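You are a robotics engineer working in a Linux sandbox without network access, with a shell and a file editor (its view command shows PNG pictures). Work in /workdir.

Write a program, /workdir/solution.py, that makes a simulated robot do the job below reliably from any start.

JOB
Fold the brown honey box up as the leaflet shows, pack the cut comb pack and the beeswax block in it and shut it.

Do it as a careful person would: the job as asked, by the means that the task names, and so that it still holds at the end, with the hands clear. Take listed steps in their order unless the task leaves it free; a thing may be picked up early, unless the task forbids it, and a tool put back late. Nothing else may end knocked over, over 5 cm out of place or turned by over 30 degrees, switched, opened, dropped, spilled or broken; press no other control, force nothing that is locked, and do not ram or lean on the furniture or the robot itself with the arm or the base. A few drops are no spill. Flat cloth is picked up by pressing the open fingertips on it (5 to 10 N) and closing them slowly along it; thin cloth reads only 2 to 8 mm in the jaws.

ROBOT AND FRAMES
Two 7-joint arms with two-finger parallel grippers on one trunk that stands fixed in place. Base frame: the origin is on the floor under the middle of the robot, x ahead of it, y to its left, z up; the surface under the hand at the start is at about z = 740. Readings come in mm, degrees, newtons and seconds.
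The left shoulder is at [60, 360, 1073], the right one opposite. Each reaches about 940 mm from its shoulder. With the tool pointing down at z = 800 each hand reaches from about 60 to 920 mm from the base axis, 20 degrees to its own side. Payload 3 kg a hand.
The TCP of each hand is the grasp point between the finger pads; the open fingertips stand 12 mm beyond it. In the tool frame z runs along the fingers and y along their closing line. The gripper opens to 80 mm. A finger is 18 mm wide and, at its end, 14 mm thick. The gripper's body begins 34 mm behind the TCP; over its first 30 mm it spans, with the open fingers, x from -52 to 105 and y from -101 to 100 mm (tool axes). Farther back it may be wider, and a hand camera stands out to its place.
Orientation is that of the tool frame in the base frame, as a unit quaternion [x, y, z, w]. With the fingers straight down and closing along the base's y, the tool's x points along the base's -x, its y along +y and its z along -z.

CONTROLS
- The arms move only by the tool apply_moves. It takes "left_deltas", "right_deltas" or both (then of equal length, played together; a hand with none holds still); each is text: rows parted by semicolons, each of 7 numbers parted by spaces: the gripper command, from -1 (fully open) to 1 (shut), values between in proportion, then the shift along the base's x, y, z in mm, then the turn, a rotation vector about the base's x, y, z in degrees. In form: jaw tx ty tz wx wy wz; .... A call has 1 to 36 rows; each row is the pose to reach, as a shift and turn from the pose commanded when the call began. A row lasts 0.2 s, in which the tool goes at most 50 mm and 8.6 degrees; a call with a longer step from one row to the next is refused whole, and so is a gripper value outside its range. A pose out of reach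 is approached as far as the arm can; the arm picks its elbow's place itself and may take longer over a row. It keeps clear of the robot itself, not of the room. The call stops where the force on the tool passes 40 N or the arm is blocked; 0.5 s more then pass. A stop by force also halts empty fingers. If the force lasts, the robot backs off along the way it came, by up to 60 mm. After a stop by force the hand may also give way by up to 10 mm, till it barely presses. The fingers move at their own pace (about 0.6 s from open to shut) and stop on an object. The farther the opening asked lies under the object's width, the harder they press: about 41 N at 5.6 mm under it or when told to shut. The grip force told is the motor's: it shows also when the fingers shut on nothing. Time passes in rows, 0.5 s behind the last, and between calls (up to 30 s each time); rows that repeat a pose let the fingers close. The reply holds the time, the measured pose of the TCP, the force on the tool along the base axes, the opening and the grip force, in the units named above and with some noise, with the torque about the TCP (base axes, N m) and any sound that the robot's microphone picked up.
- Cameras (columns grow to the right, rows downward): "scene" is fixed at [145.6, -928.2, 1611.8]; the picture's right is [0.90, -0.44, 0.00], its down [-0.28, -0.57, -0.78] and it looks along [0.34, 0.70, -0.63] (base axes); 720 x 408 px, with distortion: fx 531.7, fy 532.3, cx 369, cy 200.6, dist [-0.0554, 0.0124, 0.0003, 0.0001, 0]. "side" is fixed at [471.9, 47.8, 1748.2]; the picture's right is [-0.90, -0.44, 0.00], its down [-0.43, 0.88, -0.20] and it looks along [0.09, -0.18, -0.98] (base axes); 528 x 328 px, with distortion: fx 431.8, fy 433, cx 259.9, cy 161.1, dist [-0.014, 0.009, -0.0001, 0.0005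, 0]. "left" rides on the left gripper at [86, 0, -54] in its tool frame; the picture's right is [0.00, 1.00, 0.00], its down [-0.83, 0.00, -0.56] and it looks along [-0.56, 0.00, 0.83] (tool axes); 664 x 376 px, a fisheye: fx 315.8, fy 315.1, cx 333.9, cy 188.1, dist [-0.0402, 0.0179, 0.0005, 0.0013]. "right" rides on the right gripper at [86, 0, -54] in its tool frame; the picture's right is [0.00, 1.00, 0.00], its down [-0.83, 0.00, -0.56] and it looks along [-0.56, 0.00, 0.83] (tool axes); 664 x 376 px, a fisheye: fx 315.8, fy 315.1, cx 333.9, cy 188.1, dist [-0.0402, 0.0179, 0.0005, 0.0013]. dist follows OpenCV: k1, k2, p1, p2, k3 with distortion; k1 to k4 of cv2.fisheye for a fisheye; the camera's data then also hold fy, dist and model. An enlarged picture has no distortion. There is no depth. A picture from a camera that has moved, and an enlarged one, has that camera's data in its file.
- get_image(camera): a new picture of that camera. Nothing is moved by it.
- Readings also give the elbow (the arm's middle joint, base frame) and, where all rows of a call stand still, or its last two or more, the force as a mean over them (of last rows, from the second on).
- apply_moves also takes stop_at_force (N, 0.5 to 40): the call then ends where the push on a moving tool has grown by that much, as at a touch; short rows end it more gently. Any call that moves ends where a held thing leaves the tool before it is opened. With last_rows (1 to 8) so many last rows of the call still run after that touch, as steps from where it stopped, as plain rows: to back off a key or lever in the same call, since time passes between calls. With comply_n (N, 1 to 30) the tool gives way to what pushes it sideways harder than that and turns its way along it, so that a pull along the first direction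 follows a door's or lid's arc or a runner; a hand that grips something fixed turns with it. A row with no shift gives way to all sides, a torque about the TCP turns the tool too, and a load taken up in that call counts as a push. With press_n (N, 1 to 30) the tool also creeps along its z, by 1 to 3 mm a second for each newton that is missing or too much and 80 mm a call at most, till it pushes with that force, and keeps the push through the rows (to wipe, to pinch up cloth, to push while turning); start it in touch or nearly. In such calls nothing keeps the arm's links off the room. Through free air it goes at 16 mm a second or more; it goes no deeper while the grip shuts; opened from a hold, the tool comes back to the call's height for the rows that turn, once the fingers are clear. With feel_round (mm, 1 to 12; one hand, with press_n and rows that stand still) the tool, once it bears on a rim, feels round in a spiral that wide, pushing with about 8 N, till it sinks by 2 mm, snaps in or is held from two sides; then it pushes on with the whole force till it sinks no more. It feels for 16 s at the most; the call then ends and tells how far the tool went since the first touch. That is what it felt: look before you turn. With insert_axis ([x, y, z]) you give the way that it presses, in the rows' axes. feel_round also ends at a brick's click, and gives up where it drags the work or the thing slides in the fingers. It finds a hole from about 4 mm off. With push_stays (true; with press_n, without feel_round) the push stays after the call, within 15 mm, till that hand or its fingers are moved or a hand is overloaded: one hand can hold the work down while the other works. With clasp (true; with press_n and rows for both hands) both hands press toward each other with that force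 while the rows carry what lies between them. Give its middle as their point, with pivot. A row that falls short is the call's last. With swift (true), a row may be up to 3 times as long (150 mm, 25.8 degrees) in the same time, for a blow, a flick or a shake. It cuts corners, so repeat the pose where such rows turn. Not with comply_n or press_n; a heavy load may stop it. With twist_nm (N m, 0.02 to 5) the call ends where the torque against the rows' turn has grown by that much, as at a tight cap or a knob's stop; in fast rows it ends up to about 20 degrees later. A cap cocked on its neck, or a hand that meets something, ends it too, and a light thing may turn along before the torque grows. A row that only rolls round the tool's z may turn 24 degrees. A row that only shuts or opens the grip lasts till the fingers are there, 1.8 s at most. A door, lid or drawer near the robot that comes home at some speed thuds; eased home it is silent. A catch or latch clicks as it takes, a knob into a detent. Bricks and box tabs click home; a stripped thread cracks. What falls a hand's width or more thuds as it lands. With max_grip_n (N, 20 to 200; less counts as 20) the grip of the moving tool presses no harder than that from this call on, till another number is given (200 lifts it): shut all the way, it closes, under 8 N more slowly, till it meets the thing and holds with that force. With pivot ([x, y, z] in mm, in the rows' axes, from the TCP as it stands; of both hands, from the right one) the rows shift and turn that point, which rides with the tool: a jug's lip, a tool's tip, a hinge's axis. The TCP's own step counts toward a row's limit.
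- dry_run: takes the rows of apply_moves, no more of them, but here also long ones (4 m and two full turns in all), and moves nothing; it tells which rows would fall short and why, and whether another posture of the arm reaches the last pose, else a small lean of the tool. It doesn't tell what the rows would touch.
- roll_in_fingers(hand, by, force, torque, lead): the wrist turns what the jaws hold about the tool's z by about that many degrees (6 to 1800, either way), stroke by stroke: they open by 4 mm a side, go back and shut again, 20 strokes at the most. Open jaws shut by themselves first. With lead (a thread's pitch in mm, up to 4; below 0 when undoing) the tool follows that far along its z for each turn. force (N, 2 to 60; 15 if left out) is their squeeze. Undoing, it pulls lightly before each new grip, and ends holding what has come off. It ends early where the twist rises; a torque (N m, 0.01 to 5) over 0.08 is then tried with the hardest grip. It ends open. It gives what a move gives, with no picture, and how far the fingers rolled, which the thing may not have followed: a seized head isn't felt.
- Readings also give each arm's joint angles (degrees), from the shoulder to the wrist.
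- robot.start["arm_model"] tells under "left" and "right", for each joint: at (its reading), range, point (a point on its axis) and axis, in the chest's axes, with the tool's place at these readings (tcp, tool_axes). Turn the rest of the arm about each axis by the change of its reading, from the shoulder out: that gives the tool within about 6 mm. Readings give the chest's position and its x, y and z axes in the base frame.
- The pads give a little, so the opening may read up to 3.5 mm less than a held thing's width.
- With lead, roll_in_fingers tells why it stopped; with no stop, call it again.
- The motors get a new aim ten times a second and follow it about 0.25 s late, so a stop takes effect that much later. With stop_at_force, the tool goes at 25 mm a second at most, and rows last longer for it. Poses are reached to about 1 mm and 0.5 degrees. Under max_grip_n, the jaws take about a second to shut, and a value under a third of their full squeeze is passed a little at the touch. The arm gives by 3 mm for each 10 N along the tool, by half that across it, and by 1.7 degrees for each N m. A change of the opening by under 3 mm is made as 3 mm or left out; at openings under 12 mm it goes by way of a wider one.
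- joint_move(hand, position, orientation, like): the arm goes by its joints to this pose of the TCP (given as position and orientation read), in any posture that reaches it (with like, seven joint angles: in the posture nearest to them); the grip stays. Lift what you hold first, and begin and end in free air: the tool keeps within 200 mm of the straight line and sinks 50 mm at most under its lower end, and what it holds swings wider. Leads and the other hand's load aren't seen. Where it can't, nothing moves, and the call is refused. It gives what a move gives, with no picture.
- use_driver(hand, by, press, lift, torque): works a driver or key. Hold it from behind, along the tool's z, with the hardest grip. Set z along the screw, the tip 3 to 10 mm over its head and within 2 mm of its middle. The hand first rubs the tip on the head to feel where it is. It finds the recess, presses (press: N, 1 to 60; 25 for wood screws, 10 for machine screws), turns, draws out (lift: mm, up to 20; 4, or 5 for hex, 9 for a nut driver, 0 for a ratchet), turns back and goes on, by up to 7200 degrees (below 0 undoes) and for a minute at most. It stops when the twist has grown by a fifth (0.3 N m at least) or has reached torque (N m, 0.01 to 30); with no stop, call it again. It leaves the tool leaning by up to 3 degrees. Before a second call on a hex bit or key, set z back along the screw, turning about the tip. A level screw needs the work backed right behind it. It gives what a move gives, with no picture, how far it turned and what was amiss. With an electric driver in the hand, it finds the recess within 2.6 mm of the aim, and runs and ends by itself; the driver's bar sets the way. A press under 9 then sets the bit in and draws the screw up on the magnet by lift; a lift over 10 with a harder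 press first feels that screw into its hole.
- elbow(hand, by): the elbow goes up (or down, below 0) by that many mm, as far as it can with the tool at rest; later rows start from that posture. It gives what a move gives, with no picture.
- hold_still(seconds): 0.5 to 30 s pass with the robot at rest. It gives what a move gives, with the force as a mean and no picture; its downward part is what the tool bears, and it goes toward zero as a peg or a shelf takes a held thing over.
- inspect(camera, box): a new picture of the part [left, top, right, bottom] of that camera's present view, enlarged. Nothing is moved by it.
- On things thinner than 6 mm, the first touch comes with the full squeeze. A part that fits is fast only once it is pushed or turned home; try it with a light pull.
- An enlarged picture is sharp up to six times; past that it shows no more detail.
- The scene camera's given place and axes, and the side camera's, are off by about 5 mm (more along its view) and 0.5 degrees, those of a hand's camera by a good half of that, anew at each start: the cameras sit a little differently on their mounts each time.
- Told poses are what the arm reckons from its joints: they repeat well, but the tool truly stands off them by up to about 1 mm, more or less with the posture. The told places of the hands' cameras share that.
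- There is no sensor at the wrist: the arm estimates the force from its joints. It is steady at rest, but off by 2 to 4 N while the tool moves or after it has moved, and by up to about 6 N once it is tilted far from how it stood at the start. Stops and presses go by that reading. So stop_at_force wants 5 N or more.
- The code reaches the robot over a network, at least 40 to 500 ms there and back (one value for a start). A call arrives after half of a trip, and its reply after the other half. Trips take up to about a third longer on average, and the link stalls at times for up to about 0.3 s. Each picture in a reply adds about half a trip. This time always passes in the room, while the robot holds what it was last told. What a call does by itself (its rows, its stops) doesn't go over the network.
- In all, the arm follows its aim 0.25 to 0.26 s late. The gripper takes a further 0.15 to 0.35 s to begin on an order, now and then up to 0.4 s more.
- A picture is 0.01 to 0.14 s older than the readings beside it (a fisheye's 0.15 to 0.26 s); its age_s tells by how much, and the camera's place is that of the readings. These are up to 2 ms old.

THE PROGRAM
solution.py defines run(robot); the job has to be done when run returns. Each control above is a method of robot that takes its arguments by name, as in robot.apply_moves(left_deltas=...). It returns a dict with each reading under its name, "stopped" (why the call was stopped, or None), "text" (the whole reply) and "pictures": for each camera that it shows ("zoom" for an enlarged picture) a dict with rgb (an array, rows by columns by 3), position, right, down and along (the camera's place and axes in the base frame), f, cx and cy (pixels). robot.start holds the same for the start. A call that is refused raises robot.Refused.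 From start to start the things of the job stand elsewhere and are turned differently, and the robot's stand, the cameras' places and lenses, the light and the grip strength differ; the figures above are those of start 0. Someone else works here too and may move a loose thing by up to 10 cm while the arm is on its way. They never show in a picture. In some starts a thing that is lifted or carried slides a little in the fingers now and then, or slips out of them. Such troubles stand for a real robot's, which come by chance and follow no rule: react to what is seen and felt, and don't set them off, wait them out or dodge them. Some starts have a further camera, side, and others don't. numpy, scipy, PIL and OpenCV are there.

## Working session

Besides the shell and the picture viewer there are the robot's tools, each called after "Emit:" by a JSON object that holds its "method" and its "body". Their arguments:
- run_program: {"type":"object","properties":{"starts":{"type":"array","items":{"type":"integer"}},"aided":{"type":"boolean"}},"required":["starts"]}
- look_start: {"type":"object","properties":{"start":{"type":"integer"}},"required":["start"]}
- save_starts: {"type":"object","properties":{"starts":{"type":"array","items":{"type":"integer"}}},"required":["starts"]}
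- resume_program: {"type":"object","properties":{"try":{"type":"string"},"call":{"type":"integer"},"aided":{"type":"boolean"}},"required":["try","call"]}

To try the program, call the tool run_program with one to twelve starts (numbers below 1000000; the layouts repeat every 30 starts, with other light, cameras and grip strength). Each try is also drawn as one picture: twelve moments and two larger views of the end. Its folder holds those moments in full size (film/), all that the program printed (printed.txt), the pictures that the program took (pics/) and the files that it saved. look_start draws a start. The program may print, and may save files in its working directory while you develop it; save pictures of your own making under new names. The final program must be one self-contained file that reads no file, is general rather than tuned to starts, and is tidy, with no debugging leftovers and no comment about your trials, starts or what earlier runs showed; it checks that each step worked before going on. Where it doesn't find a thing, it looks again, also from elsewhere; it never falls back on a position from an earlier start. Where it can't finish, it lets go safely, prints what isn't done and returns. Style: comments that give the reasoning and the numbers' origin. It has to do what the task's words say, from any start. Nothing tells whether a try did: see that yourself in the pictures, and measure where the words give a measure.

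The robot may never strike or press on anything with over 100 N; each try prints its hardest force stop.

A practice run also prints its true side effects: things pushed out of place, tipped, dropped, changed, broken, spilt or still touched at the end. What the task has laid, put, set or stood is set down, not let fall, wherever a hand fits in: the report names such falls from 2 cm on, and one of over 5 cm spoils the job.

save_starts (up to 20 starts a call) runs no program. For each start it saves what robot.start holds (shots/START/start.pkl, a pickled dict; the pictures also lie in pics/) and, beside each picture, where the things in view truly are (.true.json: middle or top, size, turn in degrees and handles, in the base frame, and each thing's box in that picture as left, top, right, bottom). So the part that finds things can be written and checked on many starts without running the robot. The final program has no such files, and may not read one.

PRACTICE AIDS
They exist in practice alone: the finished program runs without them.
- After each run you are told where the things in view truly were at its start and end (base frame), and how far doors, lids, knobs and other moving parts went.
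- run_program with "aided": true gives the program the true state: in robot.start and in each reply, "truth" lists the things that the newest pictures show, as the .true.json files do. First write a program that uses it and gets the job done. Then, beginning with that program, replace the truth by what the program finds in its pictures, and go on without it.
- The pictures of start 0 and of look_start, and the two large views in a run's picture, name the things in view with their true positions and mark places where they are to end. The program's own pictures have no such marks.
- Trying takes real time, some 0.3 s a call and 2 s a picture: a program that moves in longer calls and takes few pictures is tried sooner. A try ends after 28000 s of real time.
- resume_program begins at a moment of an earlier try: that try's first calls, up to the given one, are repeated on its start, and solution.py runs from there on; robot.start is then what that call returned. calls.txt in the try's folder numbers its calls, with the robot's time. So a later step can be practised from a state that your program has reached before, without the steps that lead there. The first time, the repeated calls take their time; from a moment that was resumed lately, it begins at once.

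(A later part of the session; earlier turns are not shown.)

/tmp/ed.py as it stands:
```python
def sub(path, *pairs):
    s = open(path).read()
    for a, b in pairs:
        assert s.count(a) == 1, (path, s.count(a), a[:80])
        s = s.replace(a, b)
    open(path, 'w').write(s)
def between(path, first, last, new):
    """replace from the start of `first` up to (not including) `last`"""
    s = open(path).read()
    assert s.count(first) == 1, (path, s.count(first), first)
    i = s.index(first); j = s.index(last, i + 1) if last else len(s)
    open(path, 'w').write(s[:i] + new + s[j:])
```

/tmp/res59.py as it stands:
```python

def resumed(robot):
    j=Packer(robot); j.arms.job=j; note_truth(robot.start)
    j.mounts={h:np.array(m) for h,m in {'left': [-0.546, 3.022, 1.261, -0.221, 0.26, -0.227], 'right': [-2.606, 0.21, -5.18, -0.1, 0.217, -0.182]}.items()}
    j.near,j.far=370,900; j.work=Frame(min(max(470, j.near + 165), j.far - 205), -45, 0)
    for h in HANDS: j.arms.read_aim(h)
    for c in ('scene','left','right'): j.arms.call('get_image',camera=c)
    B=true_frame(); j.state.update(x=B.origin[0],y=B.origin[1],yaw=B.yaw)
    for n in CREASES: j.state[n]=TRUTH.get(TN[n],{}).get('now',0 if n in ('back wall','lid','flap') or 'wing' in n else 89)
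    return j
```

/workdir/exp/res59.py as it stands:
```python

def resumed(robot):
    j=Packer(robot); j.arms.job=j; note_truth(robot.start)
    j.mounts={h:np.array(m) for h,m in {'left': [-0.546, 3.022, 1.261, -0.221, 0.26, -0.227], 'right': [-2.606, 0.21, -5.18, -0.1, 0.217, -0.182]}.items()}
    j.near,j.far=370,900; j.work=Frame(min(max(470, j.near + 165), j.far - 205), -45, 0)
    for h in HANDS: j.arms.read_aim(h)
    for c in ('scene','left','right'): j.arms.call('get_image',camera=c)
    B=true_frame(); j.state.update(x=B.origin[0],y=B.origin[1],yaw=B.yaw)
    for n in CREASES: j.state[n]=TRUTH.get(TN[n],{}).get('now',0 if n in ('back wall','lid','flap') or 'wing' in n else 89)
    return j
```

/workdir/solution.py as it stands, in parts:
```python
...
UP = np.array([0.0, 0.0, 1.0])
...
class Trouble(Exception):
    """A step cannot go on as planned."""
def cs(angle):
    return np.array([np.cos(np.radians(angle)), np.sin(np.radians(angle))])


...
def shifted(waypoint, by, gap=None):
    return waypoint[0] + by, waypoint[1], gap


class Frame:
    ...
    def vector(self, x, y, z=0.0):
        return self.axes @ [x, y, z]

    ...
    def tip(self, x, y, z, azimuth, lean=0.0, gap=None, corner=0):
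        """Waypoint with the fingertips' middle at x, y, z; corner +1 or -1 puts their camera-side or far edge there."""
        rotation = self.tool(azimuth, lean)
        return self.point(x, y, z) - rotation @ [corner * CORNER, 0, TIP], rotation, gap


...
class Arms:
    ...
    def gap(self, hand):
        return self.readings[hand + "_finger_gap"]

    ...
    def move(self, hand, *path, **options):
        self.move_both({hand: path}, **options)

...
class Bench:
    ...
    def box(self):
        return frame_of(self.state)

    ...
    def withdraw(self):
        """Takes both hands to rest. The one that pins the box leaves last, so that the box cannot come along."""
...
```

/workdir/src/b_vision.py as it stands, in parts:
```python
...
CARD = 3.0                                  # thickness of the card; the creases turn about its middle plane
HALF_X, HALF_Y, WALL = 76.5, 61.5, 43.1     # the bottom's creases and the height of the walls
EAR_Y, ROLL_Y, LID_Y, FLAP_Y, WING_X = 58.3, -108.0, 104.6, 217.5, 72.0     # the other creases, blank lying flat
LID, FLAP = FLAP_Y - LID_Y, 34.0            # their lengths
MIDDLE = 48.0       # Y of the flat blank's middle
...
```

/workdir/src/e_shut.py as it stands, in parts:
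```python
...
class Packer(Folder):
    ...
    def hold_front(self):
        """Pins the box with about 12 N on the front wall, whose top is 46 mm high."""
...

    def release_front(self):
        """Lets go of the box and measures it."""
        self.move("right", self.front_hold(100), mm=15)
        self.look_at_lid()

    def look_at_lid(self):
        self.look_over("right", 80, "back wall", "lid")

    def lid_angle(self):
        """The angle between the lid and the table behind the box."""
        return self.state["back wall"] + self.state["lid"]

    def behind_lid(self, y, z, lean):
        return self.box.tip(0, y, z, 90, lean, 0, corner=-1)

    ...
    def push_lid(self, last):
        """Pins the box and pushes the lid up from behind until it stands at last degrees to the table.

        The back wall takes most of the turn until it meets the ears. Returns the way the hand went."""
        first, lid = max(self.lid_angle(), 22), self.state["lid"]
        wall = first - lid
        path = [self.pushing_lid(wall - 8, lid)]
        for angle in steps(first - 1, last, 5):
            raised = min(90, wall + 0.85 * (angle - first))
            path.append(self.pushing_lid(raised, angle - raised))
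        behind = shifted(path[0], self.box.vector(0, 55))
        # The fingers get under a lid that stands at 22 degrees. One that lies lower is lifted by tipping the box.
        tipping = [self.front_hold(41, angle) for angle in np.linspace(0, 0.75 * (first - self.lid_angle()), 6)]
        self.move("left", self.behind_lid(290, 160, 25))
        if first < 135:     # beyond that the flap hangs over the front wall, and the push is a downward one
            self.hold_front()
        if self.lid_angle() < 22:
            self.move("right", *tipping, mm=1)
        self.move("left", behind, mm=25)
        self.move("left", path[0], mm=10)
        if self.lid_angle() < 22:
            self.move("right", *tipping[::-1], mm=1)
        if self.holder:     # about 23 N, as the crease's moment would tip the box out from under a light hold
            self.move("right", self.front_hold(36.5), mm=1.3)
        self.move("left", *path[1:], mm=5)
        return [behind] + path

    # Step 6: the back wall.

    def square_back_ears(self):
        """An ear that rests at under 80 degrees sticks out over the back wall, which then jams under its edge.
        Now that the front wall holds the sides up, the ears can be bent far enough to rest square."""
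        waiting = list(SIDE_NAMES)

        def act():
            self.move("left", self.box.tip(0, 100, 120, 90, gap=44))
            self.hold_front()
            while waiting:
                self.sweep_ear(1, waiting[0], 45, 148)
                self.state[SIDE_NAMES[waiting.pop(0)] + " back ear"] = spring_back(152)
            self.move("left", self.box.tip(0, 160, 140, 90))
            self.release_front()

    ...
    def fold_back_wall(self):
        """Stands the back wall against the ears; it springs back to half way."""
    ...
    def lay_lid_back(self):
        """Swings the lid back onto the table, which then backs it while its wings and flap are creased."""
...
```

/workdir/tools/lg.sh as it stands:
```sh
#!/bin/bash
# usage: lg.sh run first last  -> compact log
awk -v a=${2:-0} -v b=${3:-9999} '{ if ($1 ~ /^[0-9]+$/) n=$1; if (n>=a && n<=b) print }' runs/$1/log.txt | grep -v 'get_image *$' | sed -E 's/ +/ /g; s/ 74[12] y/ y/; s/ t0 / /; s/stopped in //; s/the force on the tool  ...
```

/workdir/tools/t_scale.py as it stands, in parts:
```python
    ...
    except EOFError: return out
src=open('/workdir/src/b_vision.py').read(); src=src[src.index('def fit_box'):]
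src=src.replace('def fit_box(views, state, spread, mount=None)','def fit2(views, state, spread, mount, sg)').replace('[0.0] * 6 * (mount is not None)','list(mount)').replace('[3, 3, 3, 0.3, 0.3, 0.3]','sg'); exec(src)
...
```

```bash
cd /workdir && cp -r src src_071 && python3 - <<'EOF'
exec(open('tools/ed.py').read())
between('src/e_shut.py', '    def release_front(self):', '    def look_at_lid(self):', '''    def side_hold(self, z, tipped=0, gap=None):
        """The right fingers astride the right side, 28 mm before its middle and leaning away from the lid's path."""
        y, z = [-HALF_Y - CARD / 2, 0] + 35 * cs(tipped) + z * cs(90 + tipped)
        return self.box.tip(HALF_X, y, z, -90, 18 + tipped, gap, corner=1)

    def hold_side(self):
        """Grips the box by a side. That is firmer than pinning it, but folded wings would strike the hand there."""
        self.holder = "right"
        self.move("right", self.side_hold(100, gap=30), self.side_hold(55))
        self.move("right", self.side_hold(22), mm=6)
        self.move("right", *2 * [self.side_hold(22, gap=0)], max_grip_n=20)
        if not 1.5 < self.arms.gap("right") < 6:
            raise Trouble("the side is not between the fingers")

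    def let_go(self):
        """The right hand leaves the box and measures it."""
        self.move("right", shifted(self.arms.aim["right"], 0, 40), max_grip_n=200)
        self.move("right", shifted(self.arms.aim["right"], 65 * UP), mm=15)
        self.look_at_lid()

''')
between('src/e_shut.py', '        behind = shifted(path[0], self.box.vector(0, 55))', '    # Step 6', '''        behind = shifted(path[0], self.box.vector(0, 55))
        self.move("left", self.behind_lid(290, 160, 25))
        holding, z = self.front_hold, 41
        if self.state["flap"] < 45:     # the back wall's crease is still stiff enough to tip a pinned box
            holding, z = self.side_hold, 22
            self.hold_side()
        elif first < 135:       # beyond that the flap hangs over the front wall, and the push is a downward one
            self.hold_front()
        # The fingers get under a lid that stands at 22 degrees. One that lies lower is lifted by tipping the box.
        tipping = [holding(z, angle) for angle in np.linspace(0, 0.75 * (first - self.lid_angle()), 6)]
        if self.lid_angle() < 22:
            self.move("right", *tipping, mm=1)
        self.move("left", behind, mm=25)
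        self.move("left", path[0], mm=10)
        if self.lid_angle() < 22:
            self.move("right", *tipping[::-1], mm=1)
        if self.holder:     # some 10 N more, against the crease's moment
            self.move("right", holding(z - 4.5), mm=1.3)
        self.move("left", *path[1:], mm=5)
        return [behind] + path

''')
s=open('src/e_shut.py').read().replace('self.release_front()','self.let_go()'); open('src/e_shut.py','w').write(s)
sub('src/b_vision.py', ('LID, FLAP = FLAP_Y - LID_Y, 34.0            # their lengths','LID, FLAP = FLAP_Y - LID_Y, 34.0            # lengths of the lid and of its flap'))
EOF
cat > exp/e42.py <<'EOF'
def run(robot):
    j=resumed(robot)
    try:
        j.look_at_lid(); j.square_back_ears(); j.fold_back_wall(); j.lay_lid_back(); print('done')
    except Trouble as e: print(e)
    j.withdraw()
EOF
./mkd exp/res59.py exp/e42.py && python3 -c "import ast;ast.parse(open('solution.py').read())"
```

```text
(no output)
```

Emit:
{"method": "resume_program", "body": {"try": "064_start59", "call": 366, "aided": true}}

```text
start 59: the program ran to its end; ended at 1023 s after 77 calls; force stops 0; side effects: none; picture: runs/072_start59/film.png
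truly, at the start (base frame, mm): brown honey box middle [600.0, -17.0, 741.0], turned -74.0 degrees; cut comb pack middle [606.0, 234.0, 750.0], turned -32.0 degrees; brown honey box inside top [602.0, -17.0, 743.0], turned -74.0 degrees; beeswax block middle [471.0, -196.0, 748.0], turned 176.0 degrees; brown honey box right front ear middle [544.0, -135.0, 741.0], turned to -0.0 degrees (shut 90.0, open 0.0); brown honey box inner wall middle [472.0, -53.0, 741.0], turned to 0.0 degrees (shut 90.0, open 0.0); brown honey box wall top middle [496.0, -47.0, 741.0], turned to -0.0 degrees (shut 90.0, open 0.0); brown honey box front wall middle [520.0, -40.0, 741.0], turned to -0.0 degrees (shut 90.0, open 0.0); brown honey box right side middle [627.0, -112.0, 741.0], turned to 0.0 degrees (shut 90.0, open 0.0); brown honey box left side middle [574.0, 77.0, 741.0], turned to 0.0 degrees (shut 90.0, open 0.0); brown honey box left front ear middle [492.0, 54.0, 741.0], turned to -0.0 degrees (shut 90.0, open 0.0); brown honey box right back ear middle [706.0, -89.0, 741.0], turned to 0.0 degrees (shut 90.0, open 0.0); brown honey box left back ear middle [653.0, 99.0, 741.0], turned to 0.0 degrees (shut 90.0, open 0.0); brown honey box back wall middle [680.0, 5.0, 741.0], turned to -0.0 degrees (shut 90.0, open 0.0); brown honey box left lid wing middle [734.0, 111.0, 741.0], turned to 0.0 degrees (shut 90.0, open 0.0)
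truly, at the end (base frame, mm): brown honey box middle [545.0, -27.0, 741.0], turned 1.0 degrees; cut comb pack middle [470.0, -401.0, 750.0], turned -89.0 degrees; brown honey box inside top [545.0, -26.0, 743.0], turned 1.0 degrees; beeswax block middle [600.0, -402.0, 748.0], turned -90.0 degrees; brown honey box lid flap middle [541.0, 206.0, 761.0], turned to 1.3 degrees (shut 90.0, open 0.0); brown honey box left lid wing middle [454.0, 134.0, 753.0], turned to 0.2 degrees (shut 90.0, open 0.0); brown honey box lid middle [542.0, 133.0, 753.0], turned to 0.0 degrees (shut 90.0, open 0.0); brown honey box wall top middle [546.0, -86.0, 785.0], turned to 85.9 degrees (shut 90.0, open 0.0); brown honey box right lid wing middle [630.0, 138.0, 753.0], turned to 1.1 degrees (shut 90.0, open 0.0); brown honey box front wall middle [546.0, -89.0, 763.0], turned to 89.3 degrees (shut 90.0, open 0.0); brown honey box inner wall middle [546.0, -82.0, 764.0], turned to 93.1 degrees (shut 90.0, open 0.0)
truly, parts that move: brown honey box right front ear turns from 90 (shut) to 0 (open) degrees: -0 at the start, -0 to 89.5 on the way, 89.5 at the end; brown honey box inner wall turns from 90 (shut) to 0 (open) degrees: 0 at the start, 0 to 93.2 on the way, 93.1 at the end; brown honey box wall top turns from 90 (shut) to 0 (open) degrees: -0 at the start, -0 to 86 on the way, 85.9 at the end; brown honey box front wall turns from 90 (shut) to 0 (open) degrees: -0 at the start, -0 to 90.1 on the way, 89.3 at the end; brown honey box right side turns from 90 (shut) to 0 (open) degrees: 0 at the start, 0 to 90 on the way, 90 at the end; brown honey box left side turns from 90 (shut) to 0 (open) degrees: 0 at the start, 0 to 89.1 on the way, 89 at the end; brown honey box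 left front ear turns from 90 (shut) to 0 (open) degrees: -0 at the start, -0 to 89.6 on the way, 89.5 at the end; brown honey box right back ear turns from 90 (shut) to 0 (open) degrees: 0 at the start, 0 to 152.7 on the way, 89.6 at the end
done
```

```bash
cd /workdir && tools/lg.sh 072_start59 33 56 200 | grep -v "view:\|rest:"
```

```text
 34 892.3 push_lid:1275 box 542 -27 y0.7 L(-0.7 300.7 155.7)(-0.7 300.7 155.7) g0.0 f16.7 F(1 -0 1) 
 35 895.8 hold_side:1221 box 542 -27 y0.7 R(92.8 -16.5 57.8)(63.1 -16.5 57.8) g29.7 f0.0 F(-1 1 -1) 
 36 897.7 hold_side:1222 box 542 -27 y0.7 R(93.1 -16.1 25.0)(63.4 -16.1 25.0) g29.7 f0.0 F(-1 0 -2) 
 37 899.2 hold_side:1223 box 543 -27 y1.1 R(78.4 -16.6 25.1)(75.6 -16.6 25.1) g2.8 f22.3 F(-1 0 -1) 
 38 904.1 push_lid:1285 box 544 -30 759 y0.7 t16 R(77.6 -22.4 36.4)(74.8 -22.4 36.4) g2.8 f22.2 F(-1 -1 1) rs=90 
 39 905.9 push_lid:1286 box 544 -30 759 y0.7 t16 L(-1.7 301.7 22.8)(-1.7 301.7 22.8) g0.0 f16.8 F(-0 -2 1) 
 40 908.6 push_lid:1287 box 544 -30 759 y0.7 t16 L(-2.0 246.5 22.6)(-2.0 246.5 22.6) g0.0 f17.2 F(1 1 0) 
 41 913.4 push_lid:1289 box 544 -28 y1.0 R(78.0 -16.1 25.1)(75.2 -16.1 25.1) g2.8 f22.3 F(1 -2 -0) lf=1 l=7 bw=7 
 42 914.9 push_lid:1291 box 544 -28 y1.0 R(78.4 -16.0 24.9)(75.6 -16.0 24.9) g2.8 f21.8 F(-2 -3 8) bw=8 
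 43 922.8 push_lid:1292 box 545 -28 y1.0 L(-1.8 144.6 145.1)(-1.8 144.6 145.1) g0.0 f16.4 F(-1 1 -1) lf=3 l=13 bw=53 
 44 928.7 push_lid:1292 box 545 -28 y1.0 L(-1.4 34.1 157.2)(-1.4 34.1 157.2) g0.0 f17.3 F(0 2 -0) lf=2 l=15 bw=91 
 45 931.3 act:1317 box 545 -28 y1.0 RF7 hold_still 
 46 939.1 act:1318 box 545 -27 y1.0 L(-0.7 235.3 41.7)(-0.7 235.3 41.7) g0.0 f16.8 F(-1 -0 2) RF8 l=3 bw=45 
 47 941.2 act:1318 box 545 -27 y1.0 L(-1.3 298.4 23.1)(-1.3 298.4 23.1) g0.0 f17.4 F(-1 -3 1) 
 48 942.8 act:1319 box 545 -27 y1.0 L(-1.6 300.5 156.3)(-1.6 300.5 156.3) g0.0 f17.0 F(-1 -0 1) RF8 
 49 944.5 let_go:1229 box 544 -27 y1.0 R(96.6 -16.1 24.7)(57.1 -16.1 24.7) g39.5 f0.0 F(1 -0 -0) 
 50 946.2 let_go:1230 box 544 -27 y1.0 R(96.0 -17.0 85.3)(56.5 -17.0 85.3) g39.5 f0.1 F(-0 -1 -1) 
 SEE 545.6 -24.5 y1.1 err(1.6 2.5 0.1) fw=87/89 wt=86/86 iw=93/93 bw=46/45 l=2/3 rs=91/90 rfe=89/90 rbe=88/90 ls=88/89 lfe=89/90 lbe=88/90 ag 0.83 0.82 0.83 0.82 True
```

```bash
cd /workdir && cp -r src src_072 && ./mkd && python3 -c "import ast;ast.parse(open('solution.py').read())"
```

```text
(no output)
```

Emit:
{"method": "run_program", "body": {"starts": [72,73,74,75,76,77,78,79,80,81,82,83], "aided": true}}

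```text
start 72: the program ran to its end; ended at 1629 s after 624 calls; force stops 2, the hardest at 40 N; side effects: none; picture: runs/073_start72/film.png
truly, at the start (base frame, mm): brown honey box middle [400.0, 83.0, 741.0], turned -69.0 degrees; cut comb pack middle [327.0, 283.0, 750.0], turned -98.0 degrees; brown honey box inside top [401.0, 83.0, 743.0], turned -69.0 degrees; beeswax block middle [424.0, -177.0, 748.0], turned 12.0 degrees; brown honey box left lid wing middle [521.0, 224.0, 741.0], turned to 0.0 degrees (shut 90.0, open 0.0); brown honey box left back ear middle [442.0, 204.0, 741.0], turned to 0.0 degrees (shut 90.0, open 0.0); brown honey box lid flap middle [619.0, 167.0, 741.0], turned to 0.0 degrees (shut 90.0, open 0.0); brown honey box lid middle [550.0, 141.0, 741.0], turned to -0.0 degrees (shut 90.0, open 0.0); brown honey box left side middle [364.0, 174.0, 741.0], turned to 0.0 degrees (shut 90.0, open 0.0); brown honey box back wall middle [477.0, 113.0, 741.0], turned to -0.0 degrees (shut 90.0, open 0.0); lid middle [870.0, -310.0, 832.0], turned -78.0 degrees; brown honey box right lid wing middle [584.0, 60.0, 741.0], turned to 0.0 degrees (shut 90.0, open 0.0); brown honey box left front ear middle [285.0, 144.0, 741.0], turned to -0.0 degrees (shut 90.0, open 0.0); brown honey box right back ear middle [512.0, 21.0, 741.0], turned to 0.0 degrees (shut 90.0, open 0.0); honey jar middle [870.0, -310.0, 788.0], turned -78.0 degrees; lid middle [850.0, -420.0, 832.0], turned -110.0 degrees
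truly, at the end (base frame, mm): brown honey box middle [456.0, -65.0, 741.0], turned 0.0 degrees; cut comb pack middle [420.0, -60.0, 753.0], turned -90.0 degrees; brown honey box inside top [456.0, -63.0, 743.0], turned 0.0 degrees; beeswax block middle [478.0, -58.0, 751.0], turned 90.0 degrees; brown honey box wall top middle [456.0, -123.0, 785.0], turned to 84.7 degrees (shut 90.0, open 0.0); brown honey box front wall middle [456.0, -127.0, 763.0], turned to 89.3 degrees (shut 90.0, open 0.0); brown honey box left front ear middle [407.0, -123.0, 762.0], turned to 89.6 degrees (shut 90.0, open 0.0); brown honey box inner wall middle [456.0, -120.0, 764.0], turned to 94.3 degrees (shut 90.0, open 0.0); brown honey box lid flap middle [456.0, -115.0, 766.0], turned to 86.3 degrees (shut 90.0, open 0.0); brown honey box right front ear middle [505.0, -123.0, 763.0], turned to 89.5 degrees (shut 90.0, open 0.0); brown honey box lid middle [456.0, -58.0, 784.0], turned to 93.3 degrees (shut 90.0, open 0.0); brown honey box left side middle [380.0, -65.0, 763.0], turned to 91.3 degrees (shut 90.0, open 0.0); brown honey box left lid wing middle [385.0, -61.0, 768.0], turned to 93.5 degrees (shut 90.0, open 0.0)
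truly, parts that move: brown honey box left lid wing turns from 90 (shut) to 0 (open) degrees: 0 at the start, 0 to 159.5 on the way, 93.5 at the end; brown honey box left back ear turns from 90 (shut) to 0 (open) degrees: 0 at the start, -30.8 to 169.3 on the way, 93.1 at the end; brown honey box lid flap turns from 90 (shut) to 0 (open) degrees: 0 at the start, 0 to 126 on the way, 86.3 at the end; brown honey box lid turns from 90 (shut) to 0 (open) degrees: -0 at the start, -2.1 to 93.3 on the way, 93.3 at the end; brown honey box left side turns from 90 (shut) to 0 (open) degrees: 0 at the start, 0 to 149.2 on the way, 91.3 at the end; brown honey box back wall turns from 90 (shut) to 0 (open) degrees: -0 at the start, -0.3 to 90.8 on the way, 87.5 at the end; brown honey box right lid wing turns from 90 (shut) to 0 (open) degrees: 0 at the start, 0 to 154.5 on the way, 90.5 at the end; brown honey box left front ear turns from 90 (shut) to 0 (open) degrees: -0 at the start, -30.1 to 148.8 on the way, 89.6 at the end
lifting the left side: stopped in row 1 (right hand): the force on the tool passed its limit at 40 N (the readings are from after the stop); the commanded pose is now the measured one
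locking the front wall: right hand out of reach, approached as far as the arm can: row 1 (row 1: the arm would meet the other arm; short by 7.0 mm and 2.0 degrees)
folding the right wing: stopped in row 3 (left hand): the force on the tool passed its limit at 40 N (the readings are from after the stop); the commanded pose is now the measured one
The box is folded, packed and shut.

start 73: the program ran to its end; ended at 1580 s after 659 calls; force stops 2, the hardest at 44 N; side effects: none; picture: runs/073_start73/film.png
truly, at the start (base frame, mm): brown honey box middle [464.0, 21.0, 741.0], turned -169.0 degrees; cut comb pack middle [510.0, 227.0, 750.0], turned 134.0 degrees; brown honey box inside top [465.0, 19.0, 743.0], turned -169.0 degrees; beeswax block middle [393.0, -244.0, 748.0], turned -38.0 degrees; leaflet middle [778.0, -125.0, 873.0], turned -104.0 degrees; brown honey box left lid wing middle [582.0, -123.0, 741.0], turned to 0.0 degrees (shut 90.0, open 0.0); brown honey box lid flap middle [509.0, -209.0, 741.0], turned to 0.0 degrees (shut 90.0, open 0.0); lid middle [870.0, -410.0, 832.0], turned -78.0 degrees; brown honey box left front ear middle [544.0, 124.0, 741.0], turned to -0.0 degrees (shut 90.0, open 0.0); brown honey box lid middle [495.0, -137.0, 741.0], turned to -0.0 degrees (shut 90.0, open 0.0); brown honey box left back ear middle [576.0, -41.0, 741.0], turned to 0.0 degrees (shut 90.0, open 0.0); brown honey box left side middle [561.0, 40.0, 741.0], turned to 0.0 degrees (shut 90.0, open 0.0); brown honey box inner wall middle [439.0, 151.0, 741.0], turned to 0.0 degrees (shut 90.0, open 0.0); brown honey box wall top middle [444.0, 127.0, 741.0], turned to -0.0 degrees (shut 90.0, open 0.0); honey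 jar middle [870.0, -410.0, 788.0], turned -78.0 degrees; brown honey box front wall middle [449.0, 103.0, 741.0], turned to -0.0 degrees (shut 90.0, open 0.0)
truly, at the end (base frame, mm): brown honey box middle [471.0, -56.0, 741.0], turned 2.0 degrees; cut comb pack middle [435.0, -52.0, 753.0], turned 92.0 degrees; brown honey box inside top [471.0, -54.0, 743.0], turned 2.0 degrees; beeswax block middle [493.0, -50.0, 751.0], turned -88.0 degrees; brown honey box wall top middle [473.0, -115.0, 785.0], turned to 86.2 degrees (shut 90.0, open 0.0); brown honey box left front ear middle [424.0, -116.0, 763.0], turned to 89.5 degrees (shut 90.0, open 0.0); brown honey box front wall middle [473.0, -118.0, 763.0], turned to 89.3 degrees (shut 90.0, open 0.0); brown honey box inner wall middle [473.0, -111.0, 764.0], turned to 92.9 degrees (shut 90.0, open 0.0); brown honey box lid flap middle [473.0, -106.0, 764.0], turned to 85.2 degrees (shut 90.0, open 0.0); brown honey box right front ear middle [523.0, -113.0, 763.0], turned to 89.5 degrees (shut 90.0, open 0.0)
truly, parts that move: brown honey box left lid wing turns from 90 (shut) to 0 (open) degrees: 0 at the start, 0 to 159.3 on the way, 92.8 at the end; brown honey box lid flap turns from 90 (shut) to 0 (open) degrees: 0 at the start, 0 to 120.2 on the way, 85.2 at the end; brown honey box left front ear turns from 90 (shut) to 0 (open) degrees: -0 at the start, -30.6 to 147.4 on the way, 89.5 at the end; brown honey box lid turns from 90 (shut) to 0 (open) degrees: -0 at the start, -2.1 to 94.3 on the way, 94.3 at the end; brown honey box left back ear turns from 90 (shut) to 0 (open) degrees: 0 at the start, -31.2 to 144.9 on the way, 89.3 at the end; brown honey box left side turns from 90 (shut) to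 0 (open) degrees: 0 at the start, 0 to 149.3 on the way, 89.6 at the end; brown honey box inner wall turns from 90 (shut) to 0 (open) degrees: 0 at the start, -0.2 to 120.4 on the way, 92.9 at the end; brown honey box wall top turns from 90 (shut) to 0 (open) degrees: -0 at the start, -0.6 to 88 on the way, 86.2 at the end
folding the back ears: stopped in row 23 (right hand): the force on the tool passed its limit at 40 N (the readings are from after the stop); the commanded pose is now the measured one
folding the back ears: stopped in row 7 (left hand): the force on the tool passed its limit at 44 N (the readings are from after the stop); the commanded pose is now the measured one
locking the front wall: right hand out of reach, approached as far as the arm can: row 3 (row 3: the arm would meet the other arm; short by 7.0 mm and 2.0 degrees)
raising the back wall: left hand out of reach, approached as far as the arm can: row 26 (row 26: the arm would meet the other arm; short by 4.0 mm and 0.0 degrees)
The box is folded, packed and shut.

start 74: the program ran to its end; ended at 1535 s after 636 calls; force stops 1, the hardest at 40 N; side effects: none; picture: runs/073_start74/film.png
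truly, at the start (base frame, mm): brown honey box middle [489.0, 65.0, 741.0], turned -116.0 degrees; cut comb pack middle [482.0, 302.0, 750.0], turned -37.0 degrees; brown honey box inside top [490.0, 65.0, 743.0], turned -116.0 degrees; beeswax block middle [602.0, -247.0, 748.0], turned -179.0 degrees; brown honey box left side middle [531.0, 154.0, 741.0], turned to 0.0 degrees (shut 90.0, open 0.0); brown honey box left front ear middle [454.0, 191.0, 741.0], turned to -0.0 degrees (shut 90.0, open 0.0); brown honey box left back ear middle [606.0, 118.0, 741.0], turned to 0.0 degrees (shut 90.0, open 0.0); brown honey box front wall middle [414.0, 101.0, 741.0], turned to -0.0 degrees (shut 90.0, open 0.0); brown honey box wall top middle [391.0, 112.0, 741.0], turned to -0.0 degrees (shut 90.0, open 0.0); brown honey box inner wall middle [369.0, 123.0, 741.0], turned to 0.0 degrees (shut 90.0, open 0.0); brown honey box right lid wing middle [598.0, -85.0, 741.0], turned to 0.0 degrees (shut 90.0, open 0.0); brown honey box back wall middle [564.0, 29.0, 741.0], turned to -0.0 degrees (shut 90.0, open 0.0); brown honey box left lid wing middle [675.0, 73.0, 741.0], turned to 0.0 degrees (shut 90.0, open 0.0); brown honey box right back ear middle [521.0, -59.0, 741.0], turned to 0.0 degrees (shut 90.0, open 0.0); brown honey box lid middle [634.0, -5.0, 741.0], turned to -0.0 degrees (shut 90.0, open 0.0); brown honey box lid flap middle [700.0, -36.0, 741.0], turned to 0.0 degrees (shut 90.0, open 0.0)
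truly, at the end (base frame, mm): brown honey box middle [453.0, 46.0, 741.0], turned 18.0 degrees; cut comb pack middle [420.0, 31.0, 753.0], turned -72.0 degrees; brown honey box inside top [452.0, 47.0, 743.0], turned 18.0 degrees; beeswax block middle [497.0, -53.0, 748.0], turned -79.0 degrees; brown honey box lid flap middle [401.0, 209.0, 859.0], turned to 76.1 degrees (shut 90.0, open 0.0); brown honey box right lid wing middle [483.0, 190.0, 821.0], turned to 87.7 degrees (shut 90.0, open 0.0); brown honey box lid middle [411.0, 176.0, 807.0], turned to -0.3 degrees (shut 90.0, open 0.0); brown honey box left lid wing middle [346.0, 147.0, 821.0], turned to 94.7 degrees (shut 90.0, open 0.0); brown honey box back wall middle [429.0, 120.0, 756.0], turned to 41.4 degrees (shut 90.0, open 0.0); brown honey box right back ear middle [485.0, 117.0, 763.0], turned to 90.6 degrees (shut 90.0, open 0.0); brown honey box left back ear middle [385.0, 85.0, 763.0], turned to 90.6 degrees (shut 90.0, open 0.0)
truly, parts that move: brown honey box left side turns from 90 (shut) to 0 (open) degrees: 0 at the start, 0 to 149.1 on the way, 89.1 at the end; brown honey box left front ear turns from 90 (shut) to 0 (open) degrees: -0 at the start, -29.8 to 150.3 on the way, 89.5 at the end; brown honey box left back ear turns from 90 (shut) to 0 (open) degrees: 0 at the start, -30.4 to 154.9 on the way, 90.6 at the end; brown honey box front wall turns from 90 (shut) to 0 (open) degrees: -0 at the start, -0.1 to 96.1 on the way, 89.3 at the end; brown honey box wall top turns from 90 (shut) to 0 (open) degrees: -0 at the start, -0.5 to 88 on the way, 87.1 at the end; brown honey box inner wall turns from 90 (shut) to 0 (open) degrees: 0 at the start, -0.2 to 120.6 on the way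, 91.9 at the end; brown honey box right lid wing turns from 90 (shut) to 0 (open) degrees: 0 at the start, 0 to 159.6 on the way, 87.7 at the end; brown honey box back wall turns from 90 (shut) to 0 (open) degrees: -0 at the start, -1.1 to 90.6 on the way, 41.4 at the end
packing the wax block: stopped in row 5 (right hand): the held thing left the tool; the commanded pose is now the measured one
packing the wax block: stopped in row 15 (right hand): the force on the tool passed its limit at 40 N (the readings are from after the stop); the commanded pose is now the measured one
packing the wax block: stopped in row 7 (right hand): the force on the tool changed by as much as was asked; the commanded pose now lies on the row's line, as far along as the tool got
Stopped: no success with packing the wax block. Not done: pack the goods, shut the lid.

start 75: the program ran to its end; ended at 1532 s after 644 calls; force stops 0; side effects: none; picture: runs/073_start75/film.png
truly, at the start (base frame, mm): brown honey box middle [490.0, 56.0, 741.0], turned -107.0 degrees; cut comb pack middle [677.0, 151.0, 750.0], turned -176.0 degrees; brown honey box inside top [491.0, 55.0, 743.0], turned -107.0 degrees; beeswax block middle [422.0, -243.0, 748.0], turned -177.0 degrees; brown honey box left front ear middle [437.0, 175.0, 741.0], turned to -0.0 degrees (shut 90.0, open 0.0); brown honey box right lid wing middle [620.0, -77.0, 741.0], turned to 0.0 degrees (shut 90.0, open 0.0); brown honey box right back ear middle [540.0, -62.0, 741.0], turned to 0.0 degrees (shut 90.0, open 0.0); brown honey box left side middle [519.0, 150.0, 741.0], turned to 0.0 degrees (shut 90.0, open 0.0); brown honey box front wall middle [410.0, 81.0, 741.0], turned to -0.0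 degrees (shut 90.0, open 0.0); brown honey box wall top middle [386.0, 88.0, 741.0], turned to -0.0 degrees (shut 90.0, open 0.0); brown honey box right side middle [461.0, -38.0, 741.0], turned to 0.0 degrees (shut 90.0, open 0.0); brown honey box inner wall middle [363.0, 95.0, 741.0], turned to 0.0 degrees (shut 90.0, open 0.0); brown honey box left back ear middle [598.0, 125.0, 741.0], turned to 0.0 degrees (shut 90.0, open 0.0); brown honey box lid middle [644.0, 8.0, 741.0], turned to -0.0 degrees (shut 90.0, open 0.0); brown honey box back wall middle [569.0, 31.0, 741.0], turned to -0.0 degrees (shut 90.0, open 0.0); brown honey box lid flap middle [714.0, -14.0, 741.0], turned to 0.0 degrees (shut 90.0, open 0.0)
truly, at the end (base frame, mm): brown honey box middle [496.0, -60.0, 741.0], turned 0.0 degrees; cut comb pack middle [459.0, -57.0, 753.0], turned -89.0 degrees; brown honey box inside top [496.0, -58.0, 743.0], turned 0.0 degrees; beeswax block middle [518.0, -54.0, 751.0], turned -90.0 degrees; brown honey box wall top middle [497.0, -119.0, 785.0], turned to 86.2 degrees (shut 90.0, open 0.0); brown honey box left front ear middle [447.0, -119.0, 763.0], turned to 89.5 degrees (shut 90.0, open 0.0); brown honey box front wall middle [497.0, -122.0, 763.0], turned to 89.3 degrees (shut 90.0, open 0.0); brown honey box inner wall middle [497.0, -115.0, 764.0], turned to 92.8 degrees (shut 90.0, open 0.0); brown honey box lid flap middle [497.0, -110.0, 767.0], turned to 86.1 degrees (shut 90.0, open 0.0); brown honey box right front ear middle [546.0, -118.0, 763.0], turned to 89.5 degrees (shut 90.0, open 0.0); brown honey box left side middle [420.0, -61.0, 763.0], turned to 89.5 degrees (shut 90.0, open 0.0); brown honey box left lid wing middle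 [425.0, -56.0, 768.0], turned to 94.6 degrees (shut 90.0, open 0.0)
truly, parts that move: brown honey box left front ear turns from 90 (shut) to 0 (open) degrees: -0 at the start, -33.1 to 146.2 on the way, 89.5 at the end; brown honey box right lid wing turns from 90 (shut) to 0 (open) degrees: 0 at the start, 0 to 157.7 on the way, 90.1 at the end; brown honey box right back ear turns from 90 (shut) to 0 (open) degrees: 0 at the start, -26.1 to 153.2 on the way, 89.4 at the end; brown honey box left side turns from 90 (shut) to 0 (open) degrees: 0 at the start, 0 to 150 on the way, 89.5 at the end; brown honey box front wall turns from 90 (shut) to 0 (open) degrees: -0 at the start, -0.1 to 95.7 on the way, 89.3 at the end; brown honey box wall top turns from 90 (shut) to 0 (open) degrees: -0 at the start, -0.5 to 88 on the way, 86.2 at the end; brown honey box right side turns from 90 (shut) to 0 (open) degrees: 0 at the start, 0 to 147.6 on the way, 89.6 at the end; brown honey box inner wall turns from 90 (shut) to 0 (open) degrees: 0 at the start, -0.2 to 120.5 on the way, 92.8 at the end
raising the back wall: left hand out of reach, approached as far as the arm can: row 26 (row 26: the arm would meet the other arm; short by 5.0 mm and 0.0 degrees)
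The box is folded, packed and shut.

start 76: the program ran to its end; ended at 1411 s after 600 calls; force stops 0; side effects: none; picture: runs/073_start76/film.png
truly, at the start (base frame, mm): brown honey box middle [535.0, 7.0, 741.0], turned 106.0 degrees; cut comb pack middle [579.0, 220.0, 750.0], turned -32.0 degrees; brown honey box inside top [533.0, 7.0, 743.0], turned 106.0 degrees; beeswax block middle [522.0, -169.0, 748.0], turned 171.0 degrees; brown honey box left back ear middle [482.0, -109.0, 741.0], turned to 0.0 degrees (shut 90.0, open 0.0); brown honey box left side middle [561.0, -87.0, 741.0], turned to -0.0 degrees (shut 90.0, open 0.0); brown honey box left lid wing middle [401.0, -121.0, 741.0], turned to 0.0 degrees (shut 90.0, open 0.0); brown honey box left front ear middle [644.0, -64.0, 741.0], turned to -0.0 degrees (shut 90.0, open 0.0); brown honey box right side middle [509.0, 102.0, 741.0], turned to 0.0 degrees (shut 90.0, open 0.0); brown honey box right front ear middle [591.0, 124.0, 741.0], turned to -0.0 degrees (shut 90.0, open 0.0); brown honey box back wall middle [455.0, -15.0, 741.0], turned to -0.0 degrees (shut 90.0, open 0.0); brown honey box right back ear middle [429.0, 79.0, 741.0], turned to 0.0 degrees (shut 90.0, open 0.0); brown honey box lid middle [380.0, -36.0, 741.0], turned to -0.0 degrees (shut 90.0, open 0.0); brown honey box front wall middle [615.0, 29.0, 741.0], turned to -0.0 degrees (shut 90.0, open 0.0); brown honey box right lid wing middle [354.0, 48.0, 741.0], turned to 0.0 degrees (shut 90.0, open 0.0); brown honey box lid flap middle [309.0, -56.0, 741.0], turned to -0.0 degrees (shut 90.0, open 0.0)
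truly, at the end (base frame, mm): brown honey box middle [521.0, -59.0, 741.0], turned 2.0 degrees; cut comb pack middle [482.0, -55.0, 753.0], turned -90.0 degrees; brown honey box inside top [521.0, -57.0, 743.0], turned 2.0 degrees; beeswax block middle [541.0, -54.0, 751.0], turned -89.0 degrees; brown honey box wall top middle [522.0, -118.0, 785.0], turned to 85.6 degrees (shut 90.0, open 0.0); brown honey box left front ear middle [473.0, -119.0, 763.0], turned to 89.5 degrees (shut 90.0, open 0.0); brown honey box front wall middle [522.0, -121.0, 763.0], turned to 89.3 degrees (shut 90.0, open 0.0); brown honey box inner wall middle [522.0, -114.0, 764.0], turned to 93.4 degrees (shut 90.0, open 0.0); brown honey box lid flap middle [522.0, -109.0, 763.0], turned to 84.6 degrees (shut 90.0, open 0.0); brown honey box right front ear middle [572.0, -116.0, 763.0], turned to 89.5 degrees (shut 90.0, open 0.0); brown honey box left side middle [444.0, -61.0, 763.0], turned to 89.7 degrees (shut 90.0, open 0.0)
truly, parts that move: brown honey box left back ear turns from 90 (shut) to 0 (open) degrees: 0 at the start, -27.9 to 149.2 on the way, 89.3 at the end; brown honey box left side turns from 90 (shut) to 0 (open) degrees: -0 at the start, -0 to 148.5 on the way, 89.7 at the end; brown honey box left lid wing turns from 90 (shut) to 0 (open) degrees: 0 at the start, 0 to 159.6 on the way, 92.9 at the end; brown honey box left front ear turns from 90 (shut) to 0 (open) degrees: -0 at the start, -27.8 to 151.5 on the way, 89.5 at the end; brown honey box right side turns from 90 (shut) to 0 (open) degrees: 0 at the start, 0 to 147.3 on the way, 89.7 at the end; brown honey box right front ear turns from 90 (shut) to 0 (open) degrees: -0 at the start, -25 to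 145.5 on the way, 89.5 at the end; brown honey box back wall turns from 90 (shut) to 0 (open) degrees: -0 at the start, -0.4 to 90.6 on the way, 87.2 at the end; brown honey box right back ear turns from 90 (shut) to 0 (open) degrees: 0 at the start, -25.4 to 151.4 on the way, 89.3 at the end
The box is folded, packed and shut.

start 77: the program ran to its end; ended at 1612 s after 683 calls; force stops 4, the hardest at 40 N; side effects: none; picture: runs/073_start77/film.png
truly, at the start (base frame, mm): brown honey box middle [425.0, 59.0, 741.0], turned -109.0 degrees; cut comb pack middle [515.0, 274.0, 750.0], turned 113.0 degrees; brown honey box inside top [427.0, 58.0, 743.0], turned -109.0 degrees; beeswax block middle [465.0, -137.0, 748.0], turned -133.0 degrees; brown honey box left side middle [458.0, 152.0, 741.0], turned to 0.0 degrees (shut 90.0, open 0.0); brown honey box left front ear middle [377.0, 180.0, 741.0], turned to -0.0 degrees (shut 90.0, open 0.0); brown honey box left back ear middle [535.0, 124.0, 741.0], turned to 0.0 degrees (shut 90.0, open 0.0); brown honey box right lid wing middle [550.0, -78.0, 741.0], turned to 0.0 degrees (shut 90.0, open 0.0); brown honey box right back ear middle [470.0, -61.0, 741.0], turned to 0.0 degrees (shut 90.0, open 0.0); brown honey box lid middle [577.0, 5.0, 741.0], turned to -0.0 degrees (shut 90.0, open 0.0); brown honey box back wall middle [503.0, 31.0, 741.0], turned to -0.0 degrees (shut 90.0, open 0.0); brown honey box front wall middle [346.0, 87.0, 741.0], turned to -0.0 degrees (shut 90.0, open 0.0); brown honey box lid flap middle [646.0, -19.0, 741.0], turned to 0.0 degrees (shut 90.0, open 0.0); brown honey box wall top middle [323.0, 95.0, 741.0], turned to -0.0 degrees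 (shut 90.0, open 0.0); brown honey box left lid wing middle [609.0, 87.0, 741.0], turned to 0.0 degrees (shut 90.0, open 0.0); brown honey box right side middle [392.0, -34.0, 741.0], turned to 0.0 degrees (shut 90.0, open 0.0)
truly, at the end (base frame, mm): brown honey box middle [464.0, -71.0, 741.0], turned 6.0 degrees; cut comb pack middle [427.0, -70.0, 753.0], turned 96.0 degrees; brown honey box inside top [463.0, -69.0, 743.0], turned 6.0 degrees; beeswax block middle [485.0, -65.0, 751.0], turned -84.0 degrees; brown honey box wall top middle [469.0, -129.0, 785.0], turned to 86.2 degrees (shut 90.0, open 0.0); brown honey box left front ear middle [420.0, -134.0, 763.0], turned to 89.5 degrees (shut 90.0, open 0.0); brown honey box front wall middle [470.0, -133.0, 763.0], turned to 89.3 degrees (shut 90.0, open 0.0); brown honey box inner wall middle [469.0, -126.0, 764.0], turned to 92.8 degrees (shut 90.0, open 0.0); brown honey box lid flap middle [469.0, -121.0, 762.0], turned to 83.9 degrees (shut 90.0, open 0.0); brown honey box right front ear middle [519.0, -124.0, 763.0], turned to 89.5 degrees (shut 90.0, open 0.0); brown honey box left side middle [387.0, -79.0, 763.0], turned to 89.7 degrees (shut 90.0, open 0.0); brown honey box left lid wing middle [392.0, -73.0, 766.0], turned to 93.3 degrees (shut 90.0, open 0.0); brown honey box lid middle [463.0, -64.0, 782.0], turned to 95.6 degrees (shut 90.0, open 0.0)
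truly, parts that move: brown honey box left side turns from 90 (shut) to 0 (open) degrees: 0 at the start, 0 to 149.9 on the way, 89.7 at the end; brown honey box left front ear turns from 90 (shut) to 0 (open) degrees: -0 at the start, -32.7 to 144.6 on the way, 89.5 at the end; brown honey box left back ear turns from 90 (shut) to 0 (open) degrees: 0 at the start, -33.3 to 155.3 on the way, 89.4 at the end; brown honey box right lid wing turns from 90 (shut) to 0 (open) degrees: 0 at the start, 0 to 155.1 on the way, 90.3 at the end; brown honey box right back ear turns from 90 (shut) to 0 (open) degrees: 0 at the start, -25.2 to 152.2 on the way, 89.3 at the end; brown honey box lid turns from 90 (shut) to 0 (open) degrees: -0 at the start, -0.2 to 95.6 on the way, 95.6 at the end; brown honey box back wall turns from 90 (shut) to 0 (open) degrees: -0 at the start, -0.3 to 90.6 on the way, 87.3 at the end; brown honey box front wall turns from 90 (shut) to 0 (open) degrees: -0 at the start, -0.1 to 94.1 on the way, 89.3 at the end
lifting the right side: stopped in row 22 (right hand): the force on the tool passed its limit at 40 N (the readings are from after the stop); the commanded pose is now the measured one
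bringing the blank to the work place: stopped in row 1 (right hand): the force on the tool passed its limit at 40 N (the readings are from after the stop); the commanded pose is now the measured one
locking the front wall: stopped in row 25 (left hand): the force on the tool passed its limit at 40 N (the readings are from after the stop); the commanded pose is now the measured one
locking the front wall: right hand out of reach, approached as far as the arm can: row 3 (row 3: the arm would meet the other arm; short by 7.0 mm and 2.0 degrees)
folding the right wing: stopped in row 5 (left hand): the force on the tool passed its limit at 40 N (the readings are from after the stop); the commanded pose is now the measured one
The box is folded, packed and shut.

start 78: the program ran to its end; ended at 1541 s after 695 calls; force stops 3, the hardest at 40 N; side effects: none; picture: runs/073_start78/film.png
truly, at the start (base frame, mm): brown honey box middle [451.0, -31.0, 741.0], turned -81.0 degrees; cut comb pack middle [480.0, 270.0, 750.0], turned 0.0 degrees; brown honey box inside top [453.0, -31.0, 743.0], turned -81.0 degrees; beeswax block middle [431.0, -219.0, 748.0], turned -26.0 degrees; brown honey box left back ear middle [518.0, 78.0, 741.0], turned to 0.0 degrees (shut 90.0, open 0.0); brown honey box left lid wing middle [600.0, 80.0, 741.0], turned to 0.0 degrees (shut 90.0, open 0.0); brown honey box right back ear middle [547.0, -115.0, 741.0], turned to 0.0 degrees (shut 90.0, open 0.0); brown honey box right side middle [466.0, -128.0, 741.0], turned to 0.0 degrees (shut 90.0, open 0.0); leaflet middle [809.0, 105.0, 873.0], turned -82.0 degrees; brown honey box left side middle [436.0, 66.0, 741.0], turned to 0.0 degrees (shut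 90.0, open 0.0); brown honey box right lid wing middle [626.0, -93.0, 741.0], turned to 0.0 degrees (shut 90.0, open 0.0); brown honey box right front ear middle [381.0, -140.0, 741.0], turned to -0.0 degrees (shut 90.0, open 0.0); brown honey box lid middle [610.0, -7.0, 741.0], turned to -0.0 degrees (shut 90.0, open 0.0); brown honey box back wall middle [533.0, -18.0, 741.0], turned to -0.0 degrees (shut 90.0, open 0.0); brown honey box lid flap middle [683.0, 4.0, 741.0], turned to 0.0 degrees (shut 90.0, open 0.0); brown honey box left front ear middle [352.0, 53.0, 741.0], turned to -0.0 degrees (shut 90.0, open 0.0)
truly, at the end (base frame, mm): brown honey box middle [479.0, -60.0, 741.0], turned -1.0 degrees; cut comb pack middle [441.0, -55.0, 753.0], turned -91.0 degrees; brown honey box inside top [479.0, -58.0, 743.0], turned -1.0 degrees; beeswax block middle [500.0, -56.0, 751.0], turned -91.0 degrees; brown honey box wall top middle [478.0, -119.0, 785.0], turned to 85.5 degrees (shut 90.0, open 0.0); brown honey box left front ear middle [429.0, -118.0, 763.0], turned to 89.5 degrees (shut 90.0, open 0.0); brown honey box front wall middle [478.0, -122.0, 763.0], turned to 89.3 degrees (shut 90.0, open 0.0); brown honey box inner wall middle [478.0, -115.0, 764.0], turned to 93.6 degrees (shut 90.0, open 0.0); brown honey box lid flap middle [478.0, -110.0, 766.0], turned to 85.9 degrees (shut 90.0, open 0.0); brown honey box right front ear middle [528.0, -120.0, 763.0], turned to 89.5 degrees (shut 90.0, open 0.0); brown honey box lid middle [479.0, -53.0, 784.0], turned to 93.6 degrees (shut 90.0, open 0.0); brown honey box left side middle [403.0, -59.0, 763.0], turned to 89.6 degrees (shut 90.0, open 0.0)
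truly, parts that move: brown honey box left back ear turns from 90 (shut) to 0 (open) degrees: 0 at the start, -30.3 to 153.4 on the way, 89.3 at the end; brown honey box left lid wing turns from 90 (shut) to 0 (open) degrees: 0 at the start, 0 to 160.6 on the way, 93.4 at the end; brown honey box right back ear turns from 90 (shut) to 0 (open) degrees: 0 at the start, -26.7 to 152 on the way, 89.3 at the end; brown honey box right side turns from 90 (shut) to 0 (open) degrees: 0 at the start, 0 to 147.7 on the way, 89.6 at the end; brown honey box left side turns from 90 (shut) to 0 (open) degrees: 0 at the start, 0 to 149.1 on the way, 89.6 at the end; brown honey box right lid wing turns from 90 (shut) to 0 (open) degrees: 0 at the start, 0 to 156.3 on the way, 89.5 at the end; brown honey box right front ear turns from 90 (shut) to 0 (open) degrees: -0 at the start, -26.2 to 143.2 on the way, 89.5 at the end; brown honey box lid turns from 90 (shut) to 0 (open) degrees: -0 at the start, -2 to 93.6 on the way, 93.6 at the end
setting the comb pack aside: stopped in row 20 (right hand): the held thing left the tool; the commanded pose is now the measured one
raising the back wall: left hand out of reach, approached as far as the arm can: row 26 (row 26: the arm would meet the other arm; short by 4.0 mm and 0.0 degrees)
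folding the right wing: stopped in row 11 (left hand): the force on the tool passed its limit at 40 N (the readings are from after the stop); the commanded pose is now the measured one
folding the right wing: stopped in row 11 (left hand): the force on the tool passed its limit at 40 N (the readings are from after the stop); the commanded pose is now the measured one
folding the right wing: stopped in row 4 (left hand): the force on the tool passed its limit at 40 N (the readings are from after the stop); the commanded pose is now the measured one
The box is folded, packed and shut.

start 79: the program ran to its end; ended at 1354 s after 617 calls; force stops 1, the hardest at 40 N; side effects: none; picture: runs/073_start79/film.png
truly, at the start (base frame, mm): brown honey box middle [438.0, 25.0, 741.0], turned -111.0 degrees; cut comb pack middle [588.0, 242.0, 750.0], turned 56.0 degrees; brown honey box inside top [439.0, 24.0, 743.0], turned -111.0 degrees; beeswax block middle [435.0, -240.0, 748.0], turned 110.0 degrees; brown honey box right lid wing middle [558.0, -116.0, 741.0], turned to 0.0 degrees (shut 90.0, open 0.0); brown honey box right back ear middle [479.0, -96.0, 741.0], turned to 0.0 degrees (shut 90.0, open 0.0); lid middle [870.0, -310.0, 832.0], turned -78.0 degrees; brown honey box left side middle [473.0, 116.0, 741.0], turned to 0.0 degrees (shut 90.0, open 0.0); brown honey box lid flap middle [656.0, -60.0, 741.0], turned to 0.0 degrees (shut 90.0, open 0.0); brown honey box left back ear middle [550.0, 86.0, 741.0], turned to 0.0 degrees (shut 90.0, open 0.0); brown honey box lid middle [588.0, -34.0, 741.0], turned to -0.0 degrees (shut 90.0, open 0.0); brown honey box left front ear middle [394.0, 147.0, 741.0], turned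 to -0.0 degrees (shut 90.0, open 0.0); lid middle [850.0, -420.0, 832.0], turned -110.0 degrees; leaflet middle [790.0, -18.0, 873.0], turned -92.0 degrees; honey jar middle [870.0, -310.0, 788.0], turned -78.0 degrees; brown honey box left lid wing middle [622.0, 47.0, 741.0], turned to 0.0 degrees (shut 90.0, open 0.0)
truly, at the end (base frame, mm): brown honey box middle [474.0, -63.0, 741.0], turned -2.0 degrees; cut comb pack middle [436.0, -59.0, 753.0], turned 89.0 degrees; brown honey box inside top [474.0, -62.0, 743.0], turned -2.0 degrees; beeswax block middle [495.0, -58.0, 751.0], turned 89.0 degrees; brown honey box wall top middle [473.0, -122.0, 785.0], turned to 88.0 degrees (shut 90.0, open 0.0); brown honey box front wall middle [473.0, -125.0, 763.0], turned to 89.3 degrees (shut 90.0, open 0.0); brown honey box left front ear middle [423.0, -121.0, 763.0], turned to 89.5 degrees (shut 90.0, open 0.0); brown honey box inner wall middle [473.0, -118.0, 764.0], turned to 91.1 degrees (shut 90.0, open 0.0); brown honey box lid flap middle [473.0, -114.0, 761.0], turned to 83.6 degrees (shut 90.0, open 0.0); brown honey box right front ear middle [522.0, -123.0, 763.0], turned to 89.5 degrees (shut 90.0, open 0.0); brown honey box lid middle [475.0, -56.0, 781.0], turned to 95.9 degrees (shut 90.0, open 0.0); brown honey box left side middle [398.0, -61.0, 763.0], turned to 89.8 degrees (shut 90.0, open 0.0); brown honey box left lid wing middle [404.0, -56.0, 765.0], turned to 93.7 degrees (shut 90.0, open 0.0)
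truly, parts that move: brown honey box right lid wing turns from 90 (shut) to 0 (open) degrees: 0 at the start, 0 to 157.6 on the way, 88.4 at the end; brown honey box right back ear turns from 90 (shut) to 0 (open) degrees: 0 at the start, -27.8 to 150.4 on the way, 89.3 at the end; brown honey box left side turns from 90 (shut) to 0 (open) degrees: 0 at the start, 0 to 149 on the way, 89.8 at the end; brown honey box lid flap turns from 90 (shut) to 0 (open) degrees: 0 at the start, -0.1 to 121.1 on the way, 83.6 at the end; brown honey box left back ear turns from 90 (shut) to 0 (open) degrees: 0 at the start, -29.9 to 144 on the way, 89.3 at the end; brown honey box lid turns from 90 (shut) to 0 (open) degrees: -0 at the start, -2 to 95.9 on the way, 95.9 at the end; brown honey box left front ear turns from 90 (shut) to 0 (open) degrees: -0 at the start, -29.3 to 148.6 on the way, 89.5 at the end; brown honey box left lid wing turns from 90 (shut) to 0 (open) degrees: 0 at the start, 0 to 161.2 on the way, 93.7 at the end
lifting the left side: stopped in row 3 (right hand): the force on the tool passed its limit at 40 N (the readings are from after the stop); the commanded pose is now the measured one
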